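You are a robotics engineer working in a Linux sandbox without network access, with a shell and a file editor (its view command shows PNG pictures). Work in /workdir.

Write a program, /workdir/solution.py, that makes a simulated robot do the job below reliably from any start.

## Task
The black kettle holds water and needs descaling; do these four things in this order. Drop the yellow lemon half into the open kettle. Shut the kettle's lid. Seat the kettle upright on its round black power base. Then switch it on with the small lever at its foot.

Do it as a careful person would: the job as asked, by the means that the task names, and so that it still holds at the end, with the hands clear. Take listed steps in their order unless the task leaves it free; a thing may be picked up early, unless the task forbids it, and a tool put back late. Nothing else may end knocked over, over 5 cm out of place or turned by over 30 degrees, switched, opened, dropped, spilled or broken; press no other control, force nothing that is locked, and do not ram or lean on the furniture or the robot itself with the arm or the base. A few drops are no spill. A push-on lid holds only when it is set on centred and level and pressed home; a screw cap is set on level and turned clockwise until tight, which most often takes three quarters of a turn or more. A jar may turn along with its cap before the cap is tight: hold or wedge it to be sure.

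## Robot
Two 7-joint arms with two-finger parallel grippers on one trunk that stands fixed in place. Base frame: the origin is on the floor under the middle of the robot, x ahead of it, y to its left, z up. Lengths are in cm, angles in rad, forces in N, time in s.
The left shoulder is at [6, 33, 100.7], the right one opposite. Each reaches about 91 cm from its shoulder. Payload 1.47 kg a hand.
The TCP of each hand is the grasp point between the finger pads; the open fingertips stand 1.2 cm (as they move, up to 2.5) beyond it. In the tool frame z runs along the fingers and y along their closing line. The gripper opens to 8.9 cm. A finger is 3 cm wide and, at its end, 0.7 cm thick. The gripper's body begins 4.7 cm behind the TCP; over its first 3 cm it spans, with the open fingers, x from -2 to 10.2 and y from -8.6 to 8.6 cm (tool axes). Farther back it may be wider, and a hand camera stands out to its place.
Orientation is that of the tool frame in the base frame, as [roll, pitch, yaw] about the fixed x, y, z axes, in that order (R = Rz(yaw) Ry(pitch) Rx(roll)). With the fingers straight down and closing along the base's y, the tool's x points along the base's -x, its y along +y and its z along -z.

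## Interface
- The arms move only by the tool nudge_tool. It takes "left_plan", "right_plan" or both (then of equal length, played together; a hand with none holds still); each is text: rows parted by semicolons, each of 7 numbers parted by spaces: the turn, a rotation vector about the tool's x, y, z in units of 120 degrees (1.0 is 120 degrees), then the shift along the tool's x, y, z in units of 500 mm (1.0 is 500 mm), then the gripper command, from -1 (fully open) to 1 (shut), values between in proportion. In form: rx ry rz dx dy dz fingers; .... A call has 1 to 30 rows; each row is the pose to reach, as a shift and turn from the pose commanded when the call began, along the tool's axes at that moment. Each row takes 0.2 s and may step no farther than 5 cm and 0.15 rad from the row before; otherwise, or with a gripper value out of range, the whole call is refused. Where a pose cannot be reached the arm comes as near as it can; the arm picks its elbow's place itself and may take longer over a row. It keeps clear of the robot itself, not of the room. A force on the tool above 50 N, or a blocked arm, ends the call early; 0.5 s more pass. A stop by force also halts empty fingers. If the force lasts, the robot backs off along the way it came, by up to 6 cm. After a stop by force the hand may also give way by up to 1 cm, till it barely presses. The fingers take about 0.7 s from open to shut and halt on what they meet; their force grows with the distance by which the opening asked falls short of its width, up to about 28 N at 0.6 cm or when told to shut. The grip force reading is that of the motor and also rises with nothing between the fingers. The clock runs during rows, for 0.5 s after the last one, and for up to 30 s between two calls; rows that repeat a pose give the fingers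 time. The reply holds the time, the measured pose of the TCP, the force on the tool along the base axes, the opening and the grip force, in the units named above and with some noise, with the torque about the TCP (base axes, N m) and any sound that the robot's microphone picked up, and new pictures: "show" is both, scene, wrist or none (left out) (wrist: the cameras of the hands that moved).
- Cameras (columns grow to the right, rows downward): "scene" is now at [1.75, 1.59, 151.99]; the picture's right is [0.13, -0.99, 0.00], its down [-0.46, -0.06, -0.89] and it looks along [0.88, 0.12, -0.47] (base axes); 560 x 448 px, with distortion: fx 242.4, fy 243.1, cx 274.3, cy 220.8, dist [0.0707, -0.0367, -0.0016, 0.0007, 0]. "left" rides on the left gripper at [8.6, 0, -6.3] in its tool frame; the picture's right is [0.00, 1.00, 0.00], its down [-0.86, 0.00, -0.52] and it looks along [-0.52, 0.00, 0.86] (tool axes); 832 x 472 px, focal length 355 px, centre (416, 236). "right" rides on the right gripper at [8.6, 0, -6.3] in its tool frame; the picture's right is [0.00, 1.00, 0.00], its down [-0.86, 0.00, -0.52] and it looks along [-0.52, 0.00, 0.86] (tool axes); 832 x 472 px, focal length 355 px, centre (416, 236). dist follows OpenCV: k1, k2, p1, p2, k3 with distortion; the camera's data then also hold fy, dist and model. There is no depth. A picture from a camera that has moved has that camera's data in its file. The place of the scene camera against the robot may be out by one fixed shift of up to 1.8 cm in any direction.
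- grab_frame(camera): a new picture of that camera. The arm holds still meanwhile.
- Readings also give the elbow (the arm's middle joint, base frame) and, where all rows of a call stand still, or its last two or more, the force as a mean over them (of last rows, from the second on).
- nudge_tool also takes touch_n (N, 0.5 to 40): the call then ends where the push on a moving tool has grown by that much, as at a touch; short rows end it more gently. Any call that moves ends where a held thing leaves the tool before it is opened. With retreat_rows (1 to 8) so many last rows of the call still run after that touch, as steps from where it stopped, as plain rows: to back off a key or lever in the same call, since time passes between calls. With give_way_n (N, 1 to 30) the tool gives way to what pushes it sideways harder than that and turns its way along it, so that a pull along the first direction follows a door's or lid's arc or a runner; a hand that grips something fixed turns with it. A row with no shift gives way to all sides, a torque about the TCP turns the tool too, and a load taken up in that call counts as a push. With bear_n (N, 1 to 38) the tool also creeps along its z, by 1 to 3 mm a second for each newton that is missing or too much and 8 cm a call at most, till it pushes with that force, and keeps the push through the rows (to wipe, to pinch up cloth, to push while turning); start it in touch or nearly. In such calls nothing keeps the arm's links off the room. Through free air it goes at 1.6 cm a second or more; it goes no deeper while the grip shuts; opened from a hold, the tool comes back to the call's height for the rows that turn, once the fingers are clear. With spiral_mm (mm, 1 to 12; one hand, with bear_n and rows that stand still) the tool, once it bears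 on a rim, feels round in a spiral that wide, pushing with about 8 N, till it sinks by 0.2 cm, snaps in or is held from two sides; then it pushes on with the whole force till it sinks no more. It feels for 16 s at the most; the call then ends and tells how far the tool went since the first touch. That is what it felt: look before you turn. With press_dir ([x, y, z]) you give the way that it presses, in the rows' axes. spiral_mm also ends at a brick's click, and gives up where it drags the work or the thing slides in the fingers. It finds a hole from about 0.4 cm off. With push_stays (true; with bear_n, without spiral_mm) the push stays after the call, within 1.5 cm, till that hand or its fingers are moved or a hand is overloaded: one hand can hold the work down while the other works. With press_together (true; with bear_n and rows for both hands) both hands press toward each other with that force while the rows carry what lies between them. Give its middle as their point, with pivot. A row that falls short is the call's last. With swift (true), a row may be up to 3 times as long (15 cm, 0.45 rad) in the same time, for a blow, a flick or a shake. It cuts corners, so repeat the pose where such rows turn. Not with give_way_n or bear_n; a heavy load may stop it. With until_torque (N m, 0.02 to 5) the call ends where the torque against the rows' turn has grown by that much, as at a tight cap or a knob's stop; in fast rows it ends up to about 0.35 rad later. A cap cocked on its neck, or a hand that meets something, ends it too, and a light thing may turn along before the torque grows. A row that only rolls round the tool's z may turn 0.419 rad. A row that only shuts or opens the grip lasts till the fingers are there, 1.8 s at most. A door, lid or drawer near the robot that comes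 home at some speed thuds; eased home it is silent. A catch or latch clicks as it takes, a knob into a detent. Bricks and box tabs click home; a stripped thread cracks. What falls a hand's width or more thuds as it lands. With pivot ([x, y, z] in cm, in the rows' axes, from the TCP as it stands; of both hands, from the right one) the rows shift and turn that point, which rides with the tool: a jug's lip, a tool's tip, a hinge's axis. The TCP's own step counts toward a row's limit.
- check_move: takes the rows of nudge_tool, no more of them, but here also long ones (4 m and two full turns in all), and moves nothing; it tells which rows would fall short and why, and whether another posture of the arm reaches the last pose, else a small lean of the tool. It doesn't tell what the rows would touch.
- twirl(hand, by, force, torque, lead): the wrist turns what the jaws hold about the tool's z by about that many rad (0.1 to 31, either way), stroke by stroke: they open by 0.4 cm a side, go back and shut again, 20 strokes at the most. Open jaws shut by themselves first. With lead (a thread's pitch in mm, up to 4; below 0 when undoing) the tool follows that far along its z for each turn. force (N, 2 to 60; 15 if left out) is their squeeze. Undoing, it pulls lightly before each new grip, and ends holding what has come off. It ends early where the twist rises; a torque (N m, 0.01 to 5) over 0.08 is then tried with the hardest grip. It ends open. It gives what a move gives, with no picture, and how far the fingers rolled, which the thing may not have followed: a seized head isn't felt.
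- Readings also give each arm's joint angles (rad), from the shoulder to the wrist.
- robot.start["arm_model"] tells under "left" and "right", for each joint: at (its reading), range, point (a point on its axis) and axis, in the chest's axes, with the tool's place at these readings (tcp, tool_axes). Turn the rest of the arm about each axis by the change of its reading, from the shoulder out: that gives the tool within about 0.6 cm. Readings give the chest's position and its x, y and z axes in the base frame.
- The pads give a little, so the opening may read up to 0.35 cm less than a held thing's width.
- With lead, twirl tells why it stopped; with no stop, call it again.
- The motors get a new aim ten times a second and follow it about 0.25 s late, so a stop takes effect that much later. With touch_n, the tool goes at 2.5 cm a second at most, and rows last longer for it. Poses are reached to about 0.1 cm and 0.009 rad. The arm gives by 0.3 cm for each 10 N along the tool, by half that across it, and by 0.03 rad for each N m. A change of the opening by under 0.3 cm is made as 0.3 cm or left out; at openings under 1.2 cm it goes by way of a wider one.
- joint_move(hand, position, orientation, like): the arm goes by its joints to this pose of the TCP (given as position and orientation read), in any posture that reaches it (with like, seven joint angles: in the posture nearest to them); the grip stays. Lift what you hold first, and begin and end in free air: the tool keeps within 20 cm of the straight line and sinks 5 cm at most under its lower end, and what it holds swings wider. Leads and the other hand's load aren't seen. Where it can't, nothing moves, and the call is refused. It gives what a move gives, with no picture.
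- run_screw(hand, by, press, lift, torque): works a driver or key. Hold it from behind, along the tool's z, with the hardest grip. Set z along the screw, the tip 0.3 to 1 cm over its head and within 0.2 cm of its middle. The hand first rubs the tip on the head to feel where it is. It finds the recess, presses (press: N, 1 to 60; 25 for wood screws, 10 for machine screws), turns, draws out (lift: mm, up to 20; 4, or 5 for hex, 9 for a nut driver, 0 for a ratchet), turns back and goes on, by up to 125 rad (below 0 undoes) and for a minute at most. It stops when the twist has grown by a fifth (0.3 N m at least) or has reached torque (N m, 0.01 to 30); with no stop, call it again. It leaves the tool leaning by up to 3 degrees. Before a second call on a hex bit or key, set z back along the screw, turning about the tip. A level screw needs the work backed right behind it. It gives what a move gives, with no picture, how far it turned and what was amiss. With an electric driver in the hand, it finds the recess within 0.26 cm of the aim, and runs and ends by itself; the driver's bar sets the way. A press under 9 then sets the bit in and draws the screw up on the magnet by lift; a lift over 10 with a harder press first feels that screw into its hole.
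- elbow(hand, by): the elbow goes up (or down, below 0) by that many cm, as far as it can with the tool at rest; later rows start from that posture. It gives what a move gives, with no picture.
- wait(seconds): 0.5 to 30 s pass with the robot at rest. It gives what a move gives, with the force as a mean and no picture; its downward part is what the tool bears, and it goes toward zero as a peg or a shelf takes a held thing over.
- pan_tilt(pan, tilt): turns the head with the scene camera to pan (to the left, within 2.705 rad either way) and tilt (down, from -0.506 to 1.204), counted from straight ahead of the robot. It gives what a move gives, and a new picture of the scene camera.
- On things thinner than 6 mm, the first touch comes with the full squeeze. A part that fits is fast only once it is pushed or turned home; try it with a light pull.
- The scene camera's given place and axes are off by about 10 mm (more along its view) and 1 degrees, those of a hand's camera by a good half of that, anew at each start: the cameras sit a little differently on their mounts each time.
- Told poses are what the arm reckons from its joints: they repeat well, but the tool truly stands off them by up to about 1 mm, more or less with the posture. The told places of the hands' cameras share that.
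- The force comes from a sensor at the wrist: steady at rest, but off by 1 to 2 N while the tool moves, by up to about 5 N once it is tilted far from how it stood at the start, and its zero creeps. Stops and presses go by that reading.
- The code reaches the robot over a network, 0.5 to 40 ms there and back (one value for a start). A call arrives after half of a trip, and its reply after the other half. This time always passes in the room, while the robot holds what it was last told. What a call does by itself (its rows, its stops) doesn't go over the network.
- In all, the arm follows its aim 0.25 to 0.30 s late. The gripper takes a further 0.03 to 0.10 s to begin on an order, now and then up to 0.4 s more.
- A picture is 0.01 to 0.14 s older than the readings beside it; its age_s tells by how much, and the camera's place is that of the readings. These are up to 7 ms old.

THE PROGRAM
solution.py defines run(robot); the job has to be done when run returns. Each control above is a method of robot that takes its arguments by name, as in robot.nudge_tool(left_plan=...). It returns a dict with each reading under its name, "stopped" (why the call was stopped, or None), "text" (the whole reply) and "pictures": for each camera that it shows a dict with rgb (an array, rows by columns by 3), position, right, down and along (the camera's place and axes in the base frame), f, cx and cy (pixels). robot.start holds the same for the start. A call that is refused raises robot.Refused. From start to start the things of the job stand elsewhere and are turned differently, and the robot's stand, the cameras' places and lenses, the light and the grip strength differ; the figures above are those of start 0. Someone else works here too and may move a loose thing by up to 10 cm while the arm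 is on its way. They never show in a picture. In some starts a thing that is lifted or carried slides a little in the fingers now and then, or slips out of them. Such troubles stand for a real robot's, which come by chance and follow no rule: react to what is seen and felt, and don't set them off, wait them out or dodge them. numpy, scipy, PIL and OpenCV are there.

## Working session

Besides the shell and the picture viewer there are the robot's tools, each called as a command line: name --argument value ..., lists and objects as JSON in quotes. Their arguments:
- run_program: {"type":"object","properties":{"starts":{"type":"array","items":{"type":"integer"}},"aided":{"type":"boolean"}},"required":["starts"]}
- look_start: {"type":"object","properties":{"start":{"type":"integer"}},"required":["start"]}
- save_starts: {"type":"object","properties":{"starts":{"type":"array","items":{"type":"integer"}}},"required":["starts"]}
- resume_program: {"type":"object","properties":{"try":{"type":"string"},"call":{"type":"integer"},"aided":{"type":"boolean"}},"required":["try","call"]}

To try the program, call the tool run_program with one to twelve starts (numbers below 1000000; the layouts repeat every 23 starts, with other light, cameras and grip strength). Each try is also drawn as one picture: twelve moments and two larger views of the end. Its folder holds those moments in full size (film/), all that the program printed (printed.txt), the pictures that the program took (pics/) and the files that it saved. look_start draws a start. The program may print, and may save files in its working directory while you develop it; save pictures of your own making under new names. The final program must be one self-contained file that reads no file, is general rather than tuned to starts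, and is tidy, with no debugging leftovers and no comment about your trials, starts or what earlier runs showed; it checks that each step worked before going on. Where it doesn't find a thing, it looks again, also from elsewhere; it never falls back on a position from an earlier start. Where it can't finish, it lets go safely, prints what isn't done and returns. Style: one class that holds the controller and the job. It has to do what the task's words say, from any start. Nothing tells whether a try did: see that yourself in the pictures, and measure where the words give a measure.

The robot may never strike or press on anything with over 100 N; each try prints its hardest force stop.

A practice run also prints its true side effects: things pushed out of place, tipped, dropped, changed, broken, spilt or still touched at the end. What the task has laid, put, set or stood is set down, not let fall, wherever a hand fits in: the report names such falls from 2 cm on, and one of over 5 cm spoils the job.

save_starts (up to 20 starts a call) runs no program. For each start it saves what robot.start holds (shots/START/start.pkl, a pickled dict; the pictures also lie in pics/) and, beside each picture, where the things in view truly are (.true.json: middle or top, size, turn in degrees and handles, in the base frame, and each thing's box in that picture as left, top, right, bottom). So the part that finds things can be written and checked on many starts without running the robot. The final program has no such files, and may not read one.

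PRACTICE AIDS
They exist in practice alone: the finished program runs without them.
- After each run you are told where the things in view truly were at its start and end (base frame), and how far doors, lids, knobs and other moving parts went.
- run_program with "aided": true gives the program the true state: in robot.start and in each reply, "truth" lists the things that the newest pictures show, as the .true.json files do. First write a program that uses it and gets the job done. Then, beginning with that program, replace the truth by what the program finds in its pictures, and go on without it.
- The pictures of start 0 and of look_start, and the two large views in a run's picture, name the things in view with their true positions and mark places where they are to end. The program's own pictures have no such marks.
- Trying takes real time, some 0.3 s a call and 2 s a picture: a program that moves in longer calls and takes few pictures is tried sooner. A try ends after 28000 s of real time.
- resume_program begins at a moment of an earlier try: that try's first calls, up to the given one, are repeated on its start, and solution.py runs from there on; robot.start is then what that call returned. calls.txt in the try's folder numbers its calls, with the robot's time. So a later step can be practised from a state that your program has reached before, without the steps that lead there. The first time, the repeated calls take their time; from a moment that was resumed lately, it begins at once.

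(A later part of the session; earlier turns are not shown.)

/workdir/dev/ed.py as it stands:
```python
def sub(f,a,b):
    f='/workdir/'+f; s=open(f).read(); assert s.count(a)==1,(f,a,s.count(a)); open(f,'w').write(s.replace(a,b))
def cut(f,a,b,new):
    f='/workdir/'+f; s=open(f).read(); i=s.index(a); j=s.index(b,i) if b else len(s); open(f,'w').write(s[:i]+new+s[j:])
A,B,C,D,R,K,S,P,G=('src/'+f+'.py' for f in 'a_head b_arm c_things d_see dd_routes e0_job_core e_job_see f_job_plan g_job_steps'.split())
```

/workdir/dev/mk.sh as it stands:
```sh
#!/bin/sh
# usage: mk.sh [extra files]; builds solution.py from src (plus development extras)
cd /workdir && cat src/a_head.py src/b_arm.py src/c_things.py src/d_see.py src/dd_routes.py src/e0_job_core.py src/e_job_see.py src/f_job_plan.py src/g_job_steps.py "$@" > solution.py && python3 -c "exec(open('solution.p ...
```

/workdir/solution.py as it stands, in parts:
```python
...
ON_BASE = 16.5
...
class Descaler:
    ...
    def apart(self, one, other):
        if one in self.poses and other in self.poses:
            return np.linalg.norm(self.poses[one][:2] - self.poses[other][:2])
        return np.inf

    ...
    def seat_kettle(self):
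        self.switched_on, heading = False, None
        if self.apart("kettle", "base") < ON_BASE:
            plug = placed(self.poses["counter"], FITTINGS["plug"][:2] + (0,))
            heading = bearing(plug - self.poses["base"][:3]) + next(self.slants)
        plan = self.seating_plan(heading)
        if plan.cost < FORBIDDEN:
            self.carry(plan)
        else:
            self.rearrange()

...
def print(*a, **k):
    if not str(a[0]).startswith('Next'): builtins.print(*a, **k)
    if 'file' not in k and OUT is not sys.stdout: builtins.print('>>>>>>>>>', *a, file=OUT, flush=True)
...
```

```bash
cd /workdir; python3 dev/q22.py 2>&1 | grep -v "direct.*z 0.0 t0\|direct.*z -0.0 t0" | head -70
```

```text
015/10 L10 126 direct zb 0.61 -> z 0.9 t5 off 0.5 basemoved 0.0 F 6.6 3.6 0.5 0.5
015/10 L10 195 direct zb 0.70 -> z 0.7 t4 off 1.3 basemoved 0.0 F 7.9 1.0 0.9 1.0
015/10 L10 245 direct zb 0.69 -> z 0.8 t5 off 0.8 basemoved 0.0 F 6.5 5.5 1.0 0.8
015/10 L10 295 direct zb 0.73 -> z 0.7 t4 off 1.0 basemoved 0.0 F 8.6 1.8 0.2 0.5
015/10 L10 347 direct zb 0.66 -> z 0.7 t4 off 1.3 basemoved 0.0 F 6.6 1.0 0.9 0.9
019/28 L5 147 direct zb 0.34 -> z 0.2 t3 off 1.2 basemoved 0.0 F 2.3 1.6 1.2 1.1
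019/28 L5 193 plough -0.24 zb 0.22 -> z 0.2 t3 off 1.5 basemoved 0.1 F 3.0 1.4 0.8 1.2
019/28 L5 225 plough 0.84 zb 0.07 -> z 0.0 t0 off 0.1 basemoved 0.0 F 3.7 0.9 0.9 0.8
019/31 L8 73 direct zb 0.90 -> z 0.6 t5 off 3.5 basemoved 0.0 F 3.1 0.1 0.2 0.4
019/31 L8 128 plough 0.35 zb 0.18 -> z 0.0 t0 off 0.2 basemoved 0.0 F 3.2 0.9 0.3 0.2
019/33 L10 126 direct zb 0.58 -> z 0.7 t5 off 1.0 basemoved 0.0 F 3.2 2.9 0.3 0.3
019/33 L10 178 plough -1.14 zb 0.02 -> z 0.0 t0 off 0.6 basemoved 0.0 F 1.6 0.7 1.0 1.0
019/34 L11 94 direct zb 0.16 -> z 0.3 t5 off 3.6 basemoved 0.0 F 3.3 0.2 0.1 0.3
019/34 L11 140 plough 0.22 zb -0.01 -> z 0.3 t4 off 3.2 basemoved 0.0 F 3.6 0.1 0.1 0.4
019/34 L11 195 plough 1.32 zb 0.07 -> z 0.3 t3 off 1.9 basemoved 0.0 F 1.9 0.1 0.2 0.1
019/34 L11 247 plough -0.87 zb 0.15 -> z 0.3 t4 off 3.2 basemoved 0.0 F 2.5 0.4 0.4 0.3
019/34 L11 301 plough 0.22 zb -0.02 -> z 0.3 t4 off 3.1 basemoved 0.0 F 3.0 0.3 0.2 0.1
019/34 L11 356 plough 1.32 zb -0.08 -> z 0.3 t4 off 3.1 basemoved 0.0 F 3.2 0.2 0.2 0.1
019/34 L11 408 plough -0.87 zb 0.26 -> z 0.0 t0 off 0.1 basemoved 0.1 F 3.1 0.5 0.4 0.4
020/50 L4 97 direct zb 0.16 -> z 0.7 t0 off 5.7 basemoved 5.9 F 3.6 0.9 0.4 0.4
020/51 L5 133 direct zb 2.86 -> z -1.6 t0 off 17.6 basemoved 10.3 F 16.6 5.2 4.9 0.5
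022/47 L1 95 direct zb -0.01 -> z -96.8 t96 off 39.1 basemoved 0.5 F 19.1 20.5 28.7 34.2
022/56 L10 122 direct zb -1.36 -> z -1.6 t0 off 33.9 basemoved 0.0 F 2.3 0.8 0.7 0.7
022/56 L10 162 direct zb 0.68 -> z 0.7 t5 off 0.9 basemoved 0.0 F 2.5 3.0 0.1 0.2
022/56 L10 214 plough -1.19 zb 0.65 -> z 0.3 t2 off 0.9 basemoved 0.0 F 5.7 2.9 0.3 0.2
022/56 L10 279 plough -0.09 zb 0.84 -> z 0.0 t0 off 0.5 basemoved 0.0 F 4.2 0.2 0.3 0.5
022/57 L11 95 direct zb 1.55 -> z -1.6 t0 off 19.4 basemoved 0.0 F 11.9 12.8 4.6 0.4
022/71 L2 86 direct zb 2.24 -> z -3.0 t96 off 16.4 basemoved 0.0 F 13.9 10.8 6.5 5.4
022/72 L3 129 direct zb -2.22 -> z -1.6 t0 off 34.3 basemoved 0.0 F 4.4 1.5 1.7 1.7
022/73 L4 81 direct zb 0.76 -> z -1.6 t0 off 17.1 basemoved 1.3 F 11.9 12.6 6.0 0.5
022/74 L5 81 direct zb 2.70 -> z -1.6 t0 off 31.8 basemoved 1.0 F 3.0 5.6 10.1 0.2
022/74 L5 123 direct zb -0.79 -> z -1.6 t0 off 32.1 basemoved 0.0 F 4.5 0.4 0.2 0.4
022/74 L5 165 direct zb -0.93 -> z -1.6 t0 off 32.5 basemoved 0.0 F 2.6 0.4 0.6 0.4
026/46 L0 83 direct zb -1.45 -> z -1.6 t0 off 19.4 basemoved 0.6 F 2.9 0.3 0.2 0.3
026/47 L1 76 direct zb 2.70 -> z 0.0 t11 off 15.4 basemoved 0.1 F 5.3 0.7 0.6 5.0
026/50 L4 76 direct zb -1.69 -> z -1.6 t0 off 42.4 basemoved 0.0 F 2.7 0.3 0.2 0.1
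026/50 L4 138 direct zb 0.74 -> z 0.7 t4 off 3.0 basemoved 0.0 F 2.5 0.4 1.0 3.1
026/50 L4 226 plough 0.04 zb 0.17 -> z 0.0 t0 off 0.1 basemoved 0.0 F 2.5 0.1 0.1 0.2
026/54 L8 83 direct zb 1.52 -> z 0.7 t0 off 8.0 basemoved 0.4 F 0.8 0.6 0.8 0.4
026/54 L8 148 plough 0.34 zb 0.15 -> z 0.0 t0 off 0.1 basemoved 0.0 F 3.6 0.6 0.2 0.3
026/71 L2 79 direct zb -1.15 -> z -1.6 t0 off 23.2 basemoved 0.0 F 3.2 5.0 0.6 0.5
026/75 L6 79 direct zb -1.38 -> z -1.6 t0 off 35.1 basemoved 0.0 F 2.7 2.3 0.2 0.3
026/75 L6 143 direct zb -1.47 -> z -1.6 t0 off 35.3 basemoved 0.0 F 3.1 0.5 0.3 0.3
026/76 L7 151 direct zb -1.43 -> z -1.6 t0 off 22.2 basemoved 0.0 F 2.9 5.9 0.4 0.2
031/55 L9 81 direct zb -1.48 -> z -1.6 t0 off 26.9 basemoved 0.0 F 2.7 0.4 0.2 0.3
031/79 L10 110 direct zb 0.54 -> z 0.6 t5 off 1.2 basemoved 0.0 F 6.2 0.4 0.2 3.6
031/79 L10 165 plough -1.21 zb 0.40 -> z 0.0 t0 off 0.6 basemoved 0.0 F 3.5 4.1 0.8 0.3
033/101 L9 96 direct zb -1.55 -> z -1.6 t0 off 26.7 basemoved 0.0 F 3.6 0.5 0.2 0.2
033/102 L10 145 direct zb -1.44 -> z -1.6 t0 off 39.6 basemoved 0.0 F 3.6 0.3 0.5 0.4
033/102 L10 214 direct zb 0.80 -> z -0.5 t16 off 13.6 basemoved 1.5 F 8.9 3.6 5.0 2.1
033/102 L10 275 plough -1.32 zb -0.05 -> z 0.4 t5 off 4.1 basemoved 2.7 F 3.8 0.4 0.3 0.4
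033/103 L11 103 direct zb -1.24 -> z -1.6 t0 off 21.5 basemoved 0.0 F 2.4 0.4 0.3 0.3
033/103 L11 161 direct zb -1.23 -> z -1.6 t0 off 21.4 basemoved 0.0 F 2.7 0.4 0.4 0.1
033/119 L4 125 direct zb -1.88 -> z -1.6 t0 off 41.6 basemoved 0.0 F 3.0 0.3 0.3 0.4
033/120 L5 101 direct zb -1.85 -> z -1.6 t0 off 31.9 basemoved 0.1 F 2.8 0.2 0.6 0.2
033/47 L1 98 direct zb -1.18 -> z -1.6 t0 off 41.5 basemoved 0.0 F 3.5 0.4 0.4 0.1
033/47 L1 160 direct zb -1.37 -> z -1.6 t0 off 41.4 basemoved 0.0 F 3.6 1.5 0.4 0.2
034/102 L10 135 direct zb -0.14 -> z 0.7 t1 off 1.3 basemoved 0.0 F 6.7 0.0 0.0 0.0
034/102 L10 203 plough -1.20 zb 0.06 -> z 0.0 t0 off 0.6 basemoved 0.0 F 1.8 0.0 0.0 0.0
034/118 L3 127 direct zb -1.40 -> z -1.6 t0 off 35.1 basemoved 0.0 F 1.9 0.0 0.0 0.0
034/122 L7 270 direct zb -1.50 -> z -1.6 t0 off 24.0 basemoved 0.0 F 4.8 0.0 0.0 0.0
034/125 L10 132 direct zb 0.14 -> z 0.6 t2 off 1.2 basemoved 0.0 F 6.5 0.0 0.0 0.0
034/125 L10 197 plough -1.19 zb 0.16 -> z 0.0 t0 off 0.5 basemoved 0.0 F 0.7 0.0 0.0 0.0
034/148 L10 135 direct zb -0.07 -> z 0.7 t1 off 1.3 basemoved 0.0 F 6.8 0.0 0.0 0.0
034/148 L10 201 plough -1.18 zb 0.18 -> z 0.0 t0 off 0.6 basemoved 0.0 F 1.9 0.0 0.0 0.0
034/171 L10 132 direct zb -0.15 -> z 0.7 t0 off 1.5 basemoved 0.0 F 7.0 0.0 0.0 0.0
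034/171 L10 199 plough -1.21 zb 0.38 -> z 0.0 t0 off 0.5 basemoved 0.0 F 2.3 0.0 0.0 0.0
034/194 L10 89 direct zb 0.34 -> z 0.7 t5 off 1.0 basemoved 0.0 F 6.9 0.0 0.0 0.0
034/194 L10 147 plough -1.17 zb 0.01 -> z 0.0 t0 off 0.5 basemoved 0.0 F 1.5 0.0 0.0 0.0
035/102 L10 138 direct zb 0.83 -> z -0.3 t11 off 16.0 basemoved 0.3 F 2.1 0.0 0.0 0.0
```

```bash
cd /workdir; cp -r src src_v4; python3 - <<'E'
exec(open('dev/ed.py').read())
sub(G,'''        self.switched_on, heading = False, None
        if self.apart("kettle", "base") < ON_BASE:
''','''        self.switched_on, heading = False, None
        # A kettle that stands in the dish and yet does not sit has the cord under it.
        if self.apart("kettle", "base") < 5:
''')
E
dev/mk.sh; awk 'length>100{print FILENAME": "FNR}' solution.py; python3 -m pyflakes solution.py 2>&1 | head; python3 - <<'E'
import re,ast
s=open('/workdir/solution.py').read()
t=ast.parse(s)
names=[]
for n in ast.walk(t):
    if isinstance(n,(ast.FunctionDef,ast.ClassDef)): names.append(n.name)
for n in t.body:
    if isinstance(n,ast.Assign): names+= [x.id for x in n.targets if isinstance(x,ast.Name)]
names+=re.findall(r'self\.(\w+) =',s)
for n in sorted(set(names)):
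    if len(re.findall(r'\b'+n+r'\b',s))<2: print('unused',n)
E
```

```text
1497 solution.py
python3.13: No module named pyflakes
unused __init__
```

run_program --starts '[12,13,14,15,16,17,18,19,20,21,22]' --aided false

```text
start 12: the program ran to its end; ended at 185 s after 151 calls; force stops 0; side effects: none; picture: runs/036_start12/film.png
truly, at the start (base frame, cm): lemon half middle [63.3, 26.9, 93.0], turned 150.0 degrees; kettle middle [65.2, 4.6, 100.8], turned -136.0 degrees; kettle lid middle [63.6, 3.0, 116.6], turned to 81.8 degrees (shut 0.0, open 82.0); kettle base top [93.7, 20.4, 92.7], turned 30.0 degrees; kettle switch middle [56.7, 9.8, 93.2], turned to 0.0 degrees (shut 0.0, open 14.0)
truly, at the end (base frame, cm): kettle middle [92.2, 18.2, 102.4], turned -127.0 degrees; kettle lid middle [93.9, 20.4, 112.5], turned to -0.0 degrees (shut 0.0, open 82.0); kettle switch middle [83.2, 22.0, 93.9], turned to 14.0 degrees (shut 0.0, open 14.0); sponge middle [64.8, 43.0, 92.6]
truly, parts that move: kettle lid turns from 0 (shut) to 82 (open) degrees: 81.8 at the start, -0 to 81.8 on the way, -0 at the end; kettle switch turns from 0 (shut) to 14 (open) degrees: 0 at the start, 0 to 14 on the way, 14 at the end; top sink unit drawer slides from 0 (shut) to 475 (open) mm: 0 at the start, 0 to 0 on the way, 0 at the end; second sink unit drawer slides from 0 (shut) to 475 (open) mm: 0 at the start, 0 to 0 on the way, 0 at the end
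Next: drop the lemon into the kettle.
Next: shut the lid.
Next: seat the kettle on its base.
Next: switch the kettle on.
Done.

start 13: the program ran to its end; ended at 176 s after 150 calls; force stops 0; side effects: none; picture: runs/036_start13/film.png
truly, at the start (base frame, cm): lemon half middle [62.6, 6.0, 93.0], turned -131.0 degrees; kettle middle [65.3, -15.8, 100.8], turned -89.0 degrees; kettle lid middle [65.4, -17.9, 116.6], turned to 81.8 degrees (shut 0.0, open 82.0); kettle base top [91.5, -8.2, 92.7], turned 64.0 degrees; kettle switch middle [55.7, -18.4, 93.2], turned to 0.0 degrees (shut 0.0, open 14.0)
truly, at the end (base frame, cm): kettle middle [90.5, -11.2, 102.4], turned -105.0 degrees; kettle lid middle [91.2, -8.5, 112.5], turned to -0.0 degrees (shut 0.0, open 82.0); kettle switch middle [80.6, -11.1, 93.9], turned to 14.0 degrees (shut 0.0, open 14.0); sponge middle [59.8, 38.0, 92.6]
truly, parts that move: kettle lid turns from 0 (shut) to 82 (open) degrees: 81.8 at the start, -0 to 81.8 on the way, -0 at the end; kettle switch turns from 0 (shut) to 14 (open) degrees: 0 at the start, 0 to 14 on the way, 14 at the end; top sink unit drawer slides from 0 (shut) to 475 (open) mm: 0 at the start, 0 to 0 on the way, 0 at the end; second sink unit drawer slides from 0 (shut) to 475 (open) mm: 0 at the start, 0 to 0 on the way, 0 at the end
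Next: drop the lemon into the kettle.
Next: shut the lid.
Next: seat the kettle on its base.
Next: switch the kettle on.
Done.

start 14: the program ran to its end; ended at 273 s after 217 calls; force stops 0; side effects: none; picture: runs/036_start14/film.png
truly, at the start (base frame, cm): lemon half middle [66.3, 10.2, 93.0], turned -175.0 degrees; kettle middle [69.2, -9.0, 100.8], turned -14.0 degrees; kettle lid middle [71.4, -9.5, 116.6], turned to 81.8 degrees (shut 0.0, open 82.0); kettle base top [84.5, 17.4, 92.7], turned 139.0 degrees; kettle switch middle [69.3, -18.9, 93.2], turned to 0.0 degrees (shut 0.0, open 14.0)
truly, at the end (base frame, cm): kettle middle [83.6, 14.7, 102.4], turned -112.0 degrees; kettle lid middle [84.7, 17.3, 112.5], turned to -0.0 degrees (shut 0.0, open 82.0); kettle switch middle [73.9, 16.2, 93.9], turned to 14.0 degrees (shut 0.0, open 14.0); sponge middle [59.8, 43.0, 92.6]
truly, parts that move: kettle lid turns from 0 (shut) to 82 (open) degrees: 81.8 at the start, -0 to 81.9 on the way, -0 at the end; kettle switch turns from 0 (shut) to 14 (open) degrees: 0 at the start, 0 to 14 on the way, 14 at the end; top sink unit drawer slides from 0 (shut) to 475 (open) mm: 0 at the start, 0 to 0 on the way, 0 at the end; second sink unit drawer slides from 0 (shut) to 475 (open) mm: 0 at the start, 0 to 0 on the way, 0 at the end; third sink unit drawer slides from 0 (shut) to 475 (open) mm: 0 at the start, 0 to 0 on the way, 0 at the end
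Next: drop the lemon into the kettle.
Next: shut the lid.
Next: shut the lid.
Next: seat the kettle on its base.
Next: switch the kettle on.
Done.

start 15: the program ran to its end; ended at 729 s after 595 calls; force stops 0; side effects: none; picture: runs/036_start15/film.png
truly, at the start (base frame, cm): lemon half middle [39.6, -33.2, 93.0], turned -78.0 degrees; kettle middle [42.5, -64.3, 100.8], turned 52.0 degrees; kettle lid middle [43.7, -62.6, 116.6], turned to 81.8 degrees (shut 0.0, open 82.0); kettle base top [75.8, -65.2, 92.7], turned -141.0 degrees; kettle switch middle [51.5, -68.4, 93.2], turned to 0.0 degrees (shut 0.0, open 14.0)
truly, at the end (base frame, cm): lemon half middle [39.6, -33.2, 93.0], turned -78.0 degrees; kettle middle [42.5, -64.3, 100.8], turned 52.0 degrees; kettle lid middle [43.7, -62.6, 116.6], turned to 81.8 degrees (shut 0.0, open 82.0); kettle base top [75.8, -65.2, 92.7], turned -141.0 degrees; kettle switch middle [51.5, -68.4, 93.2], turned to 0.0 degrees (shut 0.0, open 14.0)
truly, parts that move: kettle lid turns from 0 (shut) to 82 (open) degrees: 81.8 at the start, 81.8 to 81.8 on the way, 81.8 at the end; kettle switch turns from 0 (shut) to 14 (open) degrees: 0 at the start, 0 to 0 on the way, 0 at the end
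Setback: the kettle is not to be seen.
Setback: the kettle is not to be seen.
Setback: the kettle is not to be seen.
Setback: the kettle is not to be seen.
Setback: the kettle is not to be seen.
Setback: the kettle is not to be seen.
Setback: the kettle is not to be seen.
Setback: the kettle is not to be seen.
Setback: the kettle is not to be seen.
Setback: the kettle is not to be seen.
Setback: the kettle is not to be seen.
Setback: the kettle is not to be seen.
Setback: the kettle is not to be seen.
Setback: the kettle is not to be seen.
Setback: the kettle is not to be seen.
Setback: the kettle is not to be seen.
Setback: the kettle is not to be seen.
Setback: the kettle is not to be seen.
Setback: the kettle is not to be seen.
Setback: the kettle is not to be seen.
Not done: drop the lemon into the kettle; shut the lid; seat the kettle on its base; switch the kettle on

start 16: the program ran to its end; ended at 223 s after 194 calls; force stops 0; side effects: none; picture: runs/036_start16/film.png
truly, at the start (base frame, cm): lemon half middle [52.1, 26.3, 93.0], turned -174.0 degrees; kettle middle [56.8, 5.8, 100.8], turned 87.0 degrees; kettle lid middle [56.8, 8.0, 116.6], turned to 81.8 degrees (shut 0.0, open 82.0); kettle base top [90.2, 9.0, 92.7], turned 92.0 degrees; kettle switch middle [66.5, 7.7, 93.2], turned to 0.0 degrees (shut 0.0, open 14.0)
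truly, at the end (base frame, cm): kettle middle [87.9, 10.1, 102.4], turned 158.0 degrees; kettle lid middle [90.5, 9.0, 112.5], turned to -0.0 degrees (shut 0.0, open 82.0); kettle switch middle [89.3, 19.8, 93.9], turned to 14.0 degrees (shut 0.0, open 14.0); sponge middle [59.8, 38.0, 92.6]
truly, parts that move: kettle lid turns from 0 (shut) to 82 (open) degrees: 81.8 at the start, -0 to 81.8 on the way, -0 at the end; kettle switch turns from 0 (shut) to 14 (open) degrees: 0 at the start, 0 to 14 on the way, 14 at the end; top sink unit drawer slides from 0 (shut) to 475 (open) mm: 0 at the start, 0 to 0 on the way, 0 at the end; second sink unit drawer slides from 0 (shut) to 475 (open) mm: 0 at the start, 0 to 0 on the way, 0 at the end
Next: drop the lemon into the kettle.
Next: shut the lid.
Next: seat the kettle on its base.
Setback: stopped in row 5 (right hand): the arm was blocked; the commanded pose is now the measured one.
Next: switch the kettle on.
Done.

start 17: the program ran to its end; ended at 181 s after 151 calls; force stops 0; side effects: none; picture: runs/036_start17/film.png
truly, at the start (base frame, cm): lemon half middle [57.6, 19.3, 93.0], turned 156.0 degrees; kettle middle [63.6, -18.1, 100.8], turned -179.0 degrees; kettle lid middle [61.5, -18.1, 116.6], turned to 81.8 degrees (shut 0.0, open 82.0); kettle base top [80.1, 14.7, 92.7], turned -173.0 degrees; kettle switch middle [61.1, -8.4, 93.2], turned to 0.0 degrees (shut 0.0, open 14.0)
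truly, at the end (base frame, cm): kettle middle [77.3, 13.6, 102.4], turned -160.0 degrees; kettle lid middle [79.9, 14.5, 112.5], turned to -0.0 degrees (shut 0.0, open 82.0); kettle switch middle [71.8, 21.8, 93.9], turned to 14.0 degrees (shut 0.0, open 14.0); sponge middle [59.8, 38.0, 92.6]
truly, parts that move: kettle lid turns from 0 (shut) to 82 (open) degrees: 81.8 at the start, -0 to 81.8 on the way, -0 at the end; kettle switch turns from 0 (shut) to 14 (open) degrees: 0 at the start, 0 to 14 on the way, 14 at the end; top sink unit drawer slides from 0 (shut) to 475 (open) mm: 0 at the start, 0 to 0 on the way, 0 at the end; second sink unit drawer slides from 0 (shut) to 475 (open) mm: 0 at the start, 0 to 0 on the way, 0 at the end
Next: drop the lemon into the kettle.
Next: shut the lid.
Next: seat the kettle on its base.
Next: switch the kettle on.
Done.

start 18: the program ran to its end; ended at 184 s after 141 calls; force stops 0; side effects: none; picture: runs/036_start18/film.png
truly, at the start (base frame, cm): lemon half middle [51.3, 25.2, 93.0], turned -68.0 degrees; kettle middle [85.9, -18.0, 100.8], turned -173.0 degrees; kettle lid middle [83.7, -18.4, 116.6], turned to 81.8 degrees (shut 0.0, open 82.0); kettle base top [88.9, 14.3, 92.7], turned -113.0 degrees; kettle switch middle [82.3, -8.8, 93.2], turned to 0.0 degrees (shut 0.0, open 14.0)
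truly, at the end (base frame, cm): kettle middle [85.9, -18.0, 100.8], turned -173.0 degrees; kettle lid middle [83.7, -18.4, 116.6], turned to 81.8 degrees (shut 0.0, open 82.0); kettle base top [88.9, 14.3, 92.7], turned -113.0 degrees; kettle switch middle [82.3, -8.8, 93.2], turned to 0.0 degrees (shut 0.0, open 14.0); sponge middle [59.8, 38.0, 92.6]
truly, parts that move: kettle lid turns from 0 (shut) to 82 (open) degrees: 81.8 at the start, 81.8 to 81.8 on the way, 81.8 at the end; kettle switch turns from 0 (shut) to 14 (open) degrees: 0 at the start, 0 to 0 on the way, 0 at the end; top sink unit drawer slides from 0 (shut) to 475 (open) mm: 0 at the start, 0 to 0 on the way, 0 at the end; second sink unit drawer slides from 0 (shut) to 475 (open) mm: 0 at the start, 0 to 0 on the way, 0 at the end
Next: drop the lemon into the kettle.
Next: shut the lid.
Setback: no hand finds a route.
Next: shut the lid.
Setback: no hand finds a route.
Next: shut the lid.
Setback: no hand finds a route.
Next: shut the lid.
Setback: no hand finds a route.
Next: shut the lid.
Setback: no hand finds a route.
Next: shut the lid.
Setback: no hand finds a route.
Next: shut the lid.
Setback: no hand finds a route.
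Next: shut the lid.
Setback: no place for the kettle helps the hands.
Next: shut the lid.
Setback: no place for the kettle helps the hands.
Next: shut the lid.
Setback: no place for the kettle helps the hands.
Next: shut the lid.
Setback: no place for the kettle helps the hands.
Next: shut the lid.
Setback: no place for the kettle helps the hands.
Next: shut the lid.
Setback: no place for the kettle helps the hands.
Next: shut the lid.
Setback: no place for the kettle helps the hands.
Next: shut the lid.
Setback: no place for the kettle helps the hands.
Next: shut the lid.
Setback: no place for the kettle helps the hands.
Next: shut the lid.
Setback: no place for the kettle helps the hands.
Next: shut the lid.
Setback: no place for the kettle helps the hands.
Next: shut the lid.
Setback: no place for the kettle helps the hands.
Not done: shut the lid; seat the kettle on its base; switch the kettle on

start 19: the program ran to its end; ended at 206 s after 166 calls; force stops 0; side effects: none; picture: runs/036_start19/film.png
truly, at the start (base frame, cm): lemon half middle [73.1, 27.6, 93.0], turned -83.0 degrees; kettle middle [49.9, 14.0, 100.8], turned 47.0 degrees; kettle lid middle [51.3, 15.6, 116.6], turned to 81.8 degrees (shut 0.0, open 82.0); kettle base top [69.6, -18.9, 92.7], turned -51.0 degrees; kettle switch middle [58.6, 9.1, 93.2], turned to 0.0 degrees (shut 0.0, open 14.0)
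truly, at the end (base frame, cm): kettle middle [68.0, -16.1, 102.4], turned 119.0 degrees; kettle lid middle [69.3, -18.6, 112.5], turned to -0.0 degrees (shut 0.0, open 82.0); kettle switch middle [75.2, -9.4, 93.9], turned to 13.7 degrees (shut 0.0, open 14.0); kettle base plug middle [80.2, -24.0, 108.0], turned -135.0 degrees
truly, parts that move: kettle lid turns from 0 (shut) to 82 (open) degrees: 81.8 at the start, -0 to 81.8 on the way, -0 at the end; kettle switch turns from 0 (shut) to 14 (open) degrees: 0 at the start, 0 to 14 on the way, 13.7 at the end; top sink unit drawer slides from 0 (shut) to 475 (open) mm: 0 at the start, 0 to 0 on the way, 0 at the end; second sink unit drawer slides from 0 (shut) to 475 (open) mm: 0 at the start, 0 to 0 on the way, 0 at the end
Next: drop the lemon into the kettle.
Next: shut the lid.
Next: seat the kettle on its base.
Next: switch the kettle on.
Done.

start 20: the program ran to its end; ended at 258 s after 194 calls; force stops 0; side effects: none; picture: runs/036_start20/film.png
truly, at the start (base frame, cm): lemon half middle [80.0, 21.4, 93.0], turned 34.0 degrees; kettle middle [58.5, 7.2, 100.8], turned 108.0 degrees; kettle lid middle [57.8, 9.2, 116.6], turned to 81.8 degrees (shut 0.0, open 82.0); kettle base top [91.1, -4.1, 92.7], turned -44.0 degrees; kettle switch middle [66.9, 12.5, 93.2], turned to 0.0 degrees (shut 0.0, open 14.0)
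truly, at the end (base frame, cm): kettle middle [88.4, -3.1, 102.4], turned 156.0 degrees; kettle lid middle [90.9, -4.3, 112.5], turned to -0.0 degrees (shut 0.0, open 82.0); kettle switch middle [90.1, 6.6, 93.9], turned to 14.0 degrees (shut 0.0, open 14.0); sponge middle [59.8, 43.0, 92.6]
truly, parts that move: kettle lid turns from 0 (shut) to 82 (open) degrees: 81.8 at the start, -0 to 81.8 on the way, -0 at the end; kettle switch turns from 0 (shut) to 14 (open) degrees: 0 at the start, 0 to 14 on the way, 14 at the end; top sink unit drawer slides from 0 (shut) to 475 (open) mm: 0 at the start, 0 to 0 on the way, 0 at the end; second sink unit drawer slides from 0 (shut) to 475 (open) mm: 0 at the start, 0 to 0 on the way, 0 at the end
Next: drop the lemon into the kettle.
Next: drop the lemon into the kettle.
Next: shut the lid.
Next: seat the kettle on its base.
Next: switch the kettle on.
Done.

start 21: the program ran to its end; ended at 663 s after 598 calls; force stops 0; side effects: none; picture: runs/036_start21/film.png
truly, at the start (base frame, cm): lemon half middle [42.2, 80.5, 93.0], turned 140.0 degrees; kettle middle [53.8, 32.0, 100.8], turned 70.0 degrees; kettle lid middle [54.5, 34.1, 116.6], turned to 81.8 degrees (shut 0.0, open 82.0); kettle base top [64.8, 76.1, 92.7], turned -19.0 degrees; kettle switch middle [63.7, 30.9, 93.2], turned to 0.0 degrees (shut 0.0, open 14.0); sponge middle [15.4, 69.2, 92.6]
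truly, at the end (base frame, cm): lemon half middle [42.2, 80.5, 93.0], turned 140.0 degrees; kettle middle [53.8, 32.0, 100.8], turned 70.0 degrees; kettle lid middle [54.5, 34.1, 116.6], turned to 81.8 degrees (shut 0.0, open 82.0); kettle base top [64.8, 76.1, 92.7], turned -19.0 degrees; kettle switch middle [63.7, 30.9, 93.2], turned to 0.0 degrees (shut 0.0, open 14.0)
truly, parts that move: kettle lid turns from 0 (shut) to 82 (open) degrees: 81.8 at the start, 81.8 to 81.8 on the way, 81.8 at the end; kettle switch turns from 0 (shut) to 14 (open) degrees: 0 at the start, 0 to 0 on the way, 0 at the end
Setback: the counter is not to be seen.
Setback: the counter is not to be seen.
Setback: the counter is not to be seen.
Setback: the counter is not to be seen.
Setback: the counter is not to be seen.
Setback: the counter is not to be seen.
Setback: the counter is not to be seen.
Setback: the counter is not to be seen.
Setback: the counter is not to be seen.
Setback: the counter is not to be seen.
Setback: the counter is not to be seen.
Setback: the counter is not to be seen.
Setback: the counter is not to be seen.
Setback: the counter is not to be seen.
Setback: the counter is not to be seen.
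Setback: the counter is not to be seen.
Setback: the counter is not to be seen.
Setback: the counter is not to be seen.
Setback: the counter is not to be seen.
Setback: the counter is not to be seen.
Not done: drop the lemon into the kettle; shut the lid; seat the kettle on its base; switch the kettle on

start 22: the program ran to its end; ended at 228 s after 171 calls; force stops 0; side effects: none; picture: runs/036_start22/film.png
truly, at the start (base frame, cm): lemon half middle [76.4, 12.7, 93.0], turned 121.0 degrees; kettle middle [64.0, -15.7, 100.8], turned -141.0 degrees; kettle lid middle [62.3, -17.1, 116.6], turned to 81.8 degrees (shut 0.0, open 82.0); kettle base top [93.1, 13.8, 92.7], turned 7.0 degrees; kettle switch middle [56.0, -9.7, 93.2], turned to 0.0 degrees (shut 0.0, open 14.0)
truly, at the end (base frame, cm): kettle middle [90.9, 12.0, 102.4], turned -144.0 degrees; kettle lid middle [93.2, 13.6, 112.5], turned to -0.0 degrees (shut 0.0, open 82.0); kettle switch middle [83.4, 18.3, 93.9], turned to 14.0 degrees (shut 0.0, open 14.0); sponge middle [59.8, 38.0, 92.6]
truly, parts that move: kettle lid turns from 0 (shut) to 82 (open) degrees: 81.8 at the start, -0 to 81.8 on the way, -0 at the end; kettle switch turns from 0 (shut) to 14 (open) degrees: 0 at the start, 0 to 14 on the way, 14 at the end; top sink unit drawer slides from 0 (shut) to 475 (open) mm: 0 at the start, 0 to 0 on the way, 0 at the end; second sink unit drawer slides from 0 (shut) to 475 (open) mm: 0 at the start, 0 to 0 on the way, 0 at the end; third sink unit drawer slides from 0 (shut) to 475 (open) mm: 0 at the start, 0 to 0 on the way, 0 at the end
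Next: drop the lemon into the kettle.
Next: shut the lid.
Next: seat the kettle on its base.
Next: switch the kettle on.
Done.
```

View /workdir/runs/036_start15/film.png

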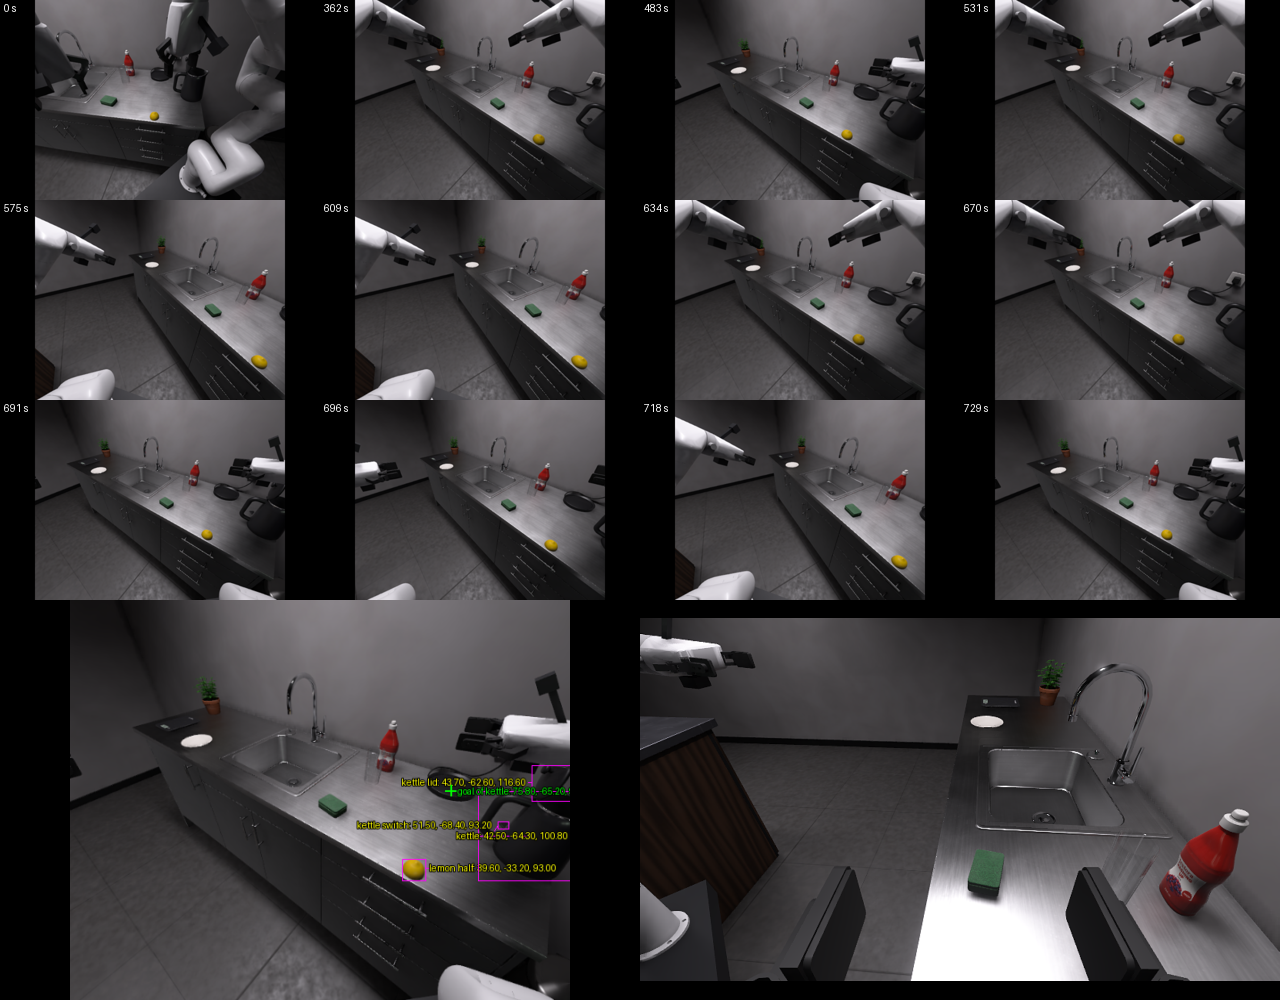

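View /workdir/runs/036_start21/film.png

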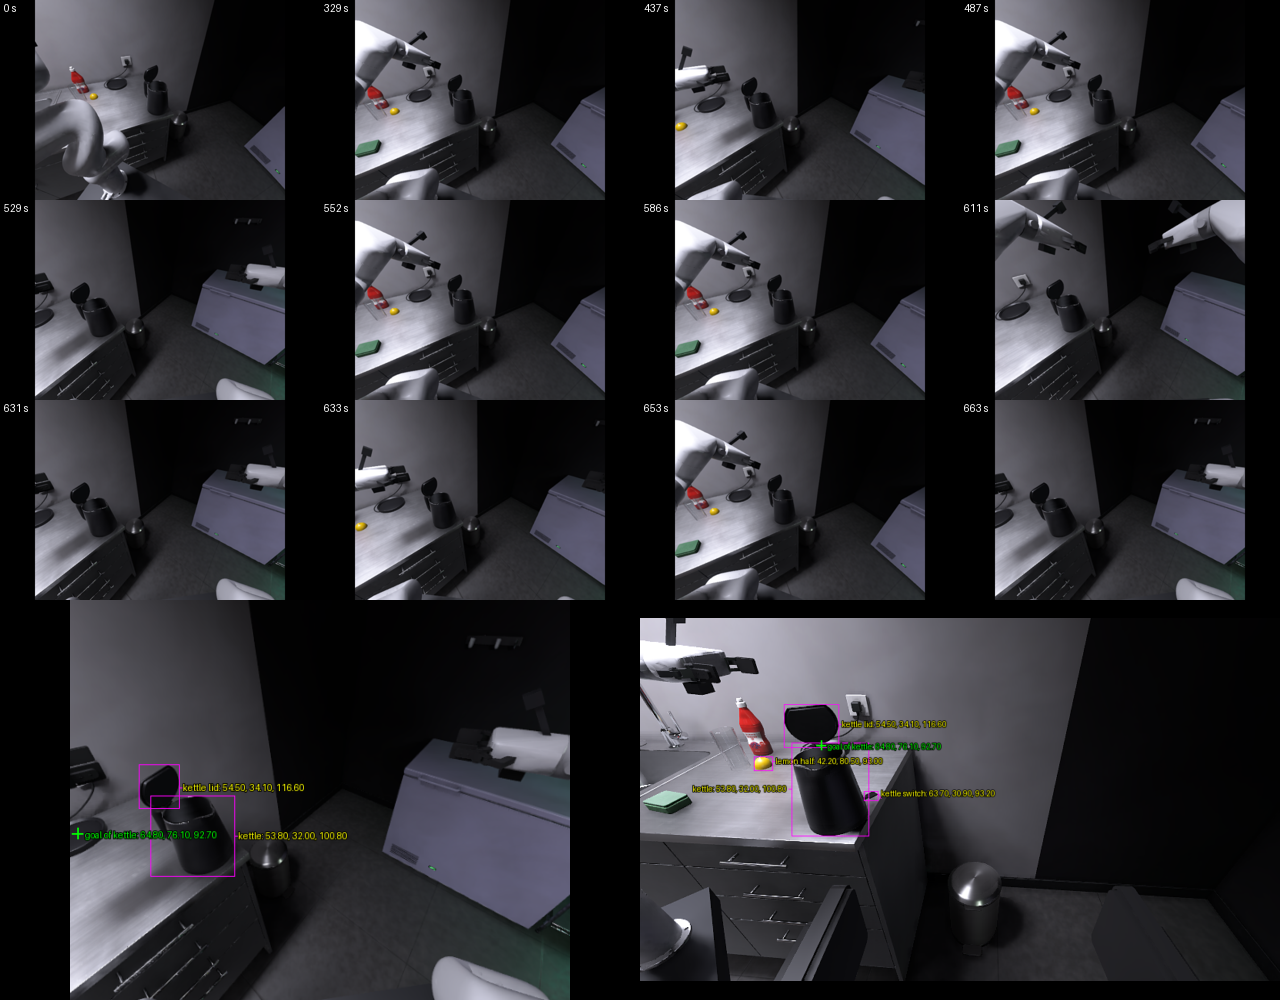

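View /workdir/runs/036_start18/film.png

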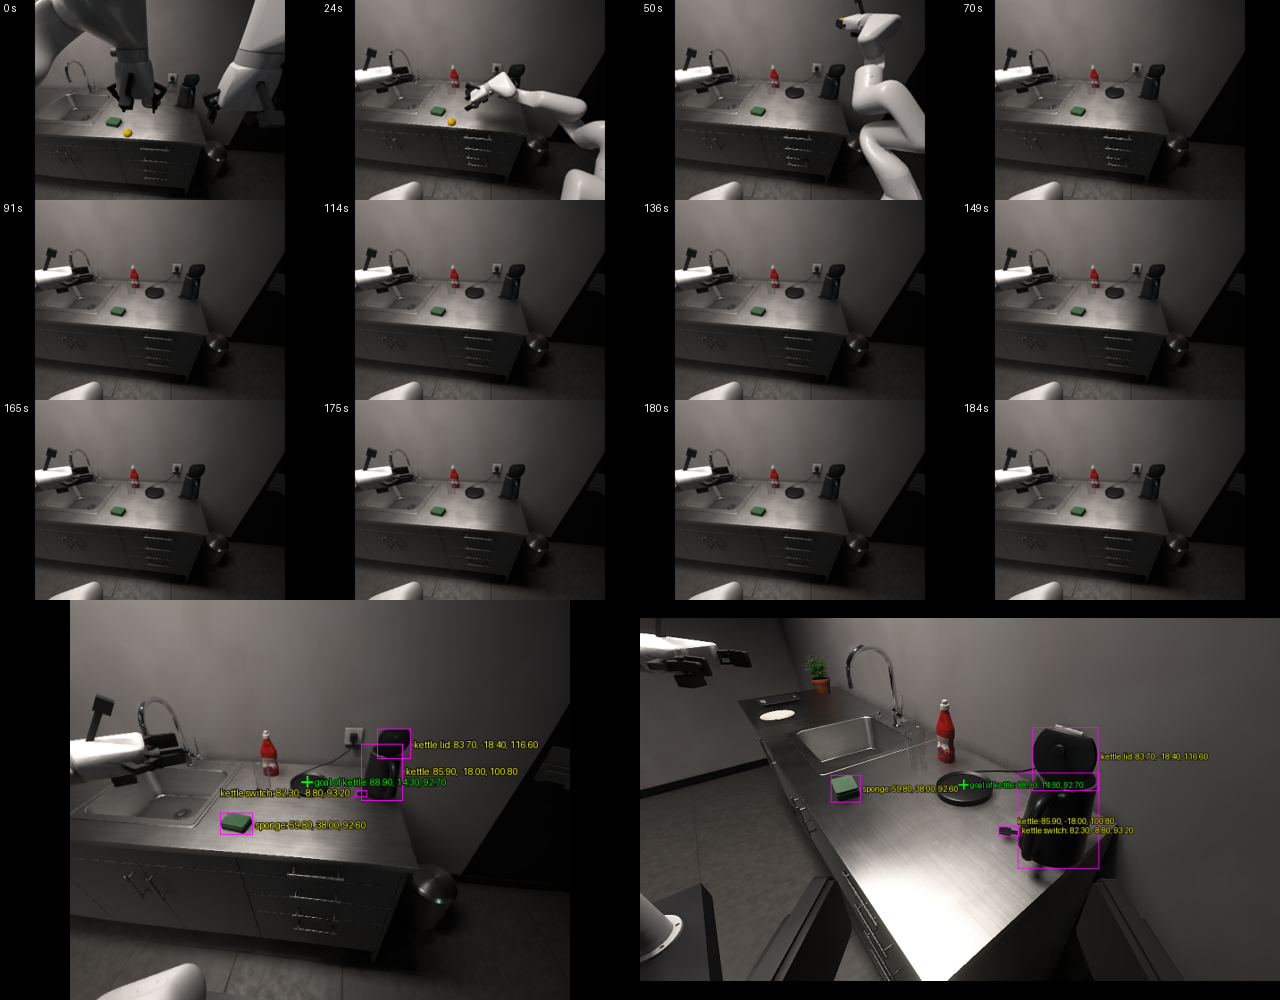

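save_starts --starts '[12,13,14,15,16,17,18,19,20,21,22,38,44,61,67,84,90,41,42]'

```text
shots/12: start.pkl, pics/000_scene.true.json, pics/000_right.true.json, pics/000_left.true.json
shots/13: start.pkl, pics/000_scene.true.json, pics/000_right.true.json, pics/000_left.true.json
shots/14: start.pkl, pics/000_scene.true.json, pics/000_right.true.json, pics/000_left.true.json
shots/15: start.pkl, pics/000_scene.true.json, pics/000_right.true.json, pics/000_left.true.json
shots/16: start.pkl, pics/000_scene.true.json, pics/000_right.true.json, pics/000_left.true.json
shots/17: start.pkl, pics/000_scene.true.json, pics/000_right.true.json, pics/000_left.true.json
shots/18: start.pkl, pics/000_scene.true.json, pics/000_right.true.json, pics/000_left.true.json
shots/19: start.pkl, pics/000_scene.true.json, pics/000_right.true.json, pics/000_left.true.json
shots/20: start.pkl, pics/000_scene.true.json, pics/000_right.true.json, pics/000_left.true.json
shots/21: start.pkl, pics/000_scene.true.json, pics/000_right.true.json, pics/000_left.true.json
shots/22: start.pkl, pics/000_scene.true.json, pics/000_right.true.json, pics/000_left.true.json
shots/38: start.pkl, pics/000_scene.true.json, pics/000_right.true.json, pics/000_left.true.json
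shots/44: start.pkl, pics/000_scene.true.json, pics/000_right.true.json, pics/000_left.true.json
shots/61: start.pkl, pics/000_scene.true.json, pics/000_right.true.json, pics/000_left.true.json
shots/67: start.pkl, pics/000_scene.true.json, pics/000_right.true.json, pics/000_left.true.json
shots/84: start.pkl, pics/000_scene.true.json, pics/000_right.true.json, pics/000_left.true.json
shots/90: start.pkl, pics/000_scene.true.json, pics/000_right.true.json, pics/000_left.true.json
shots/41: start.pkl, pics/000_scene.true.json, pics/000_right.true.json, pics/000_left.true.json
shots/42: start.pkl, pics/000_scene.true.json, pics/000_right.true.json, pics/000_left.true.json
```

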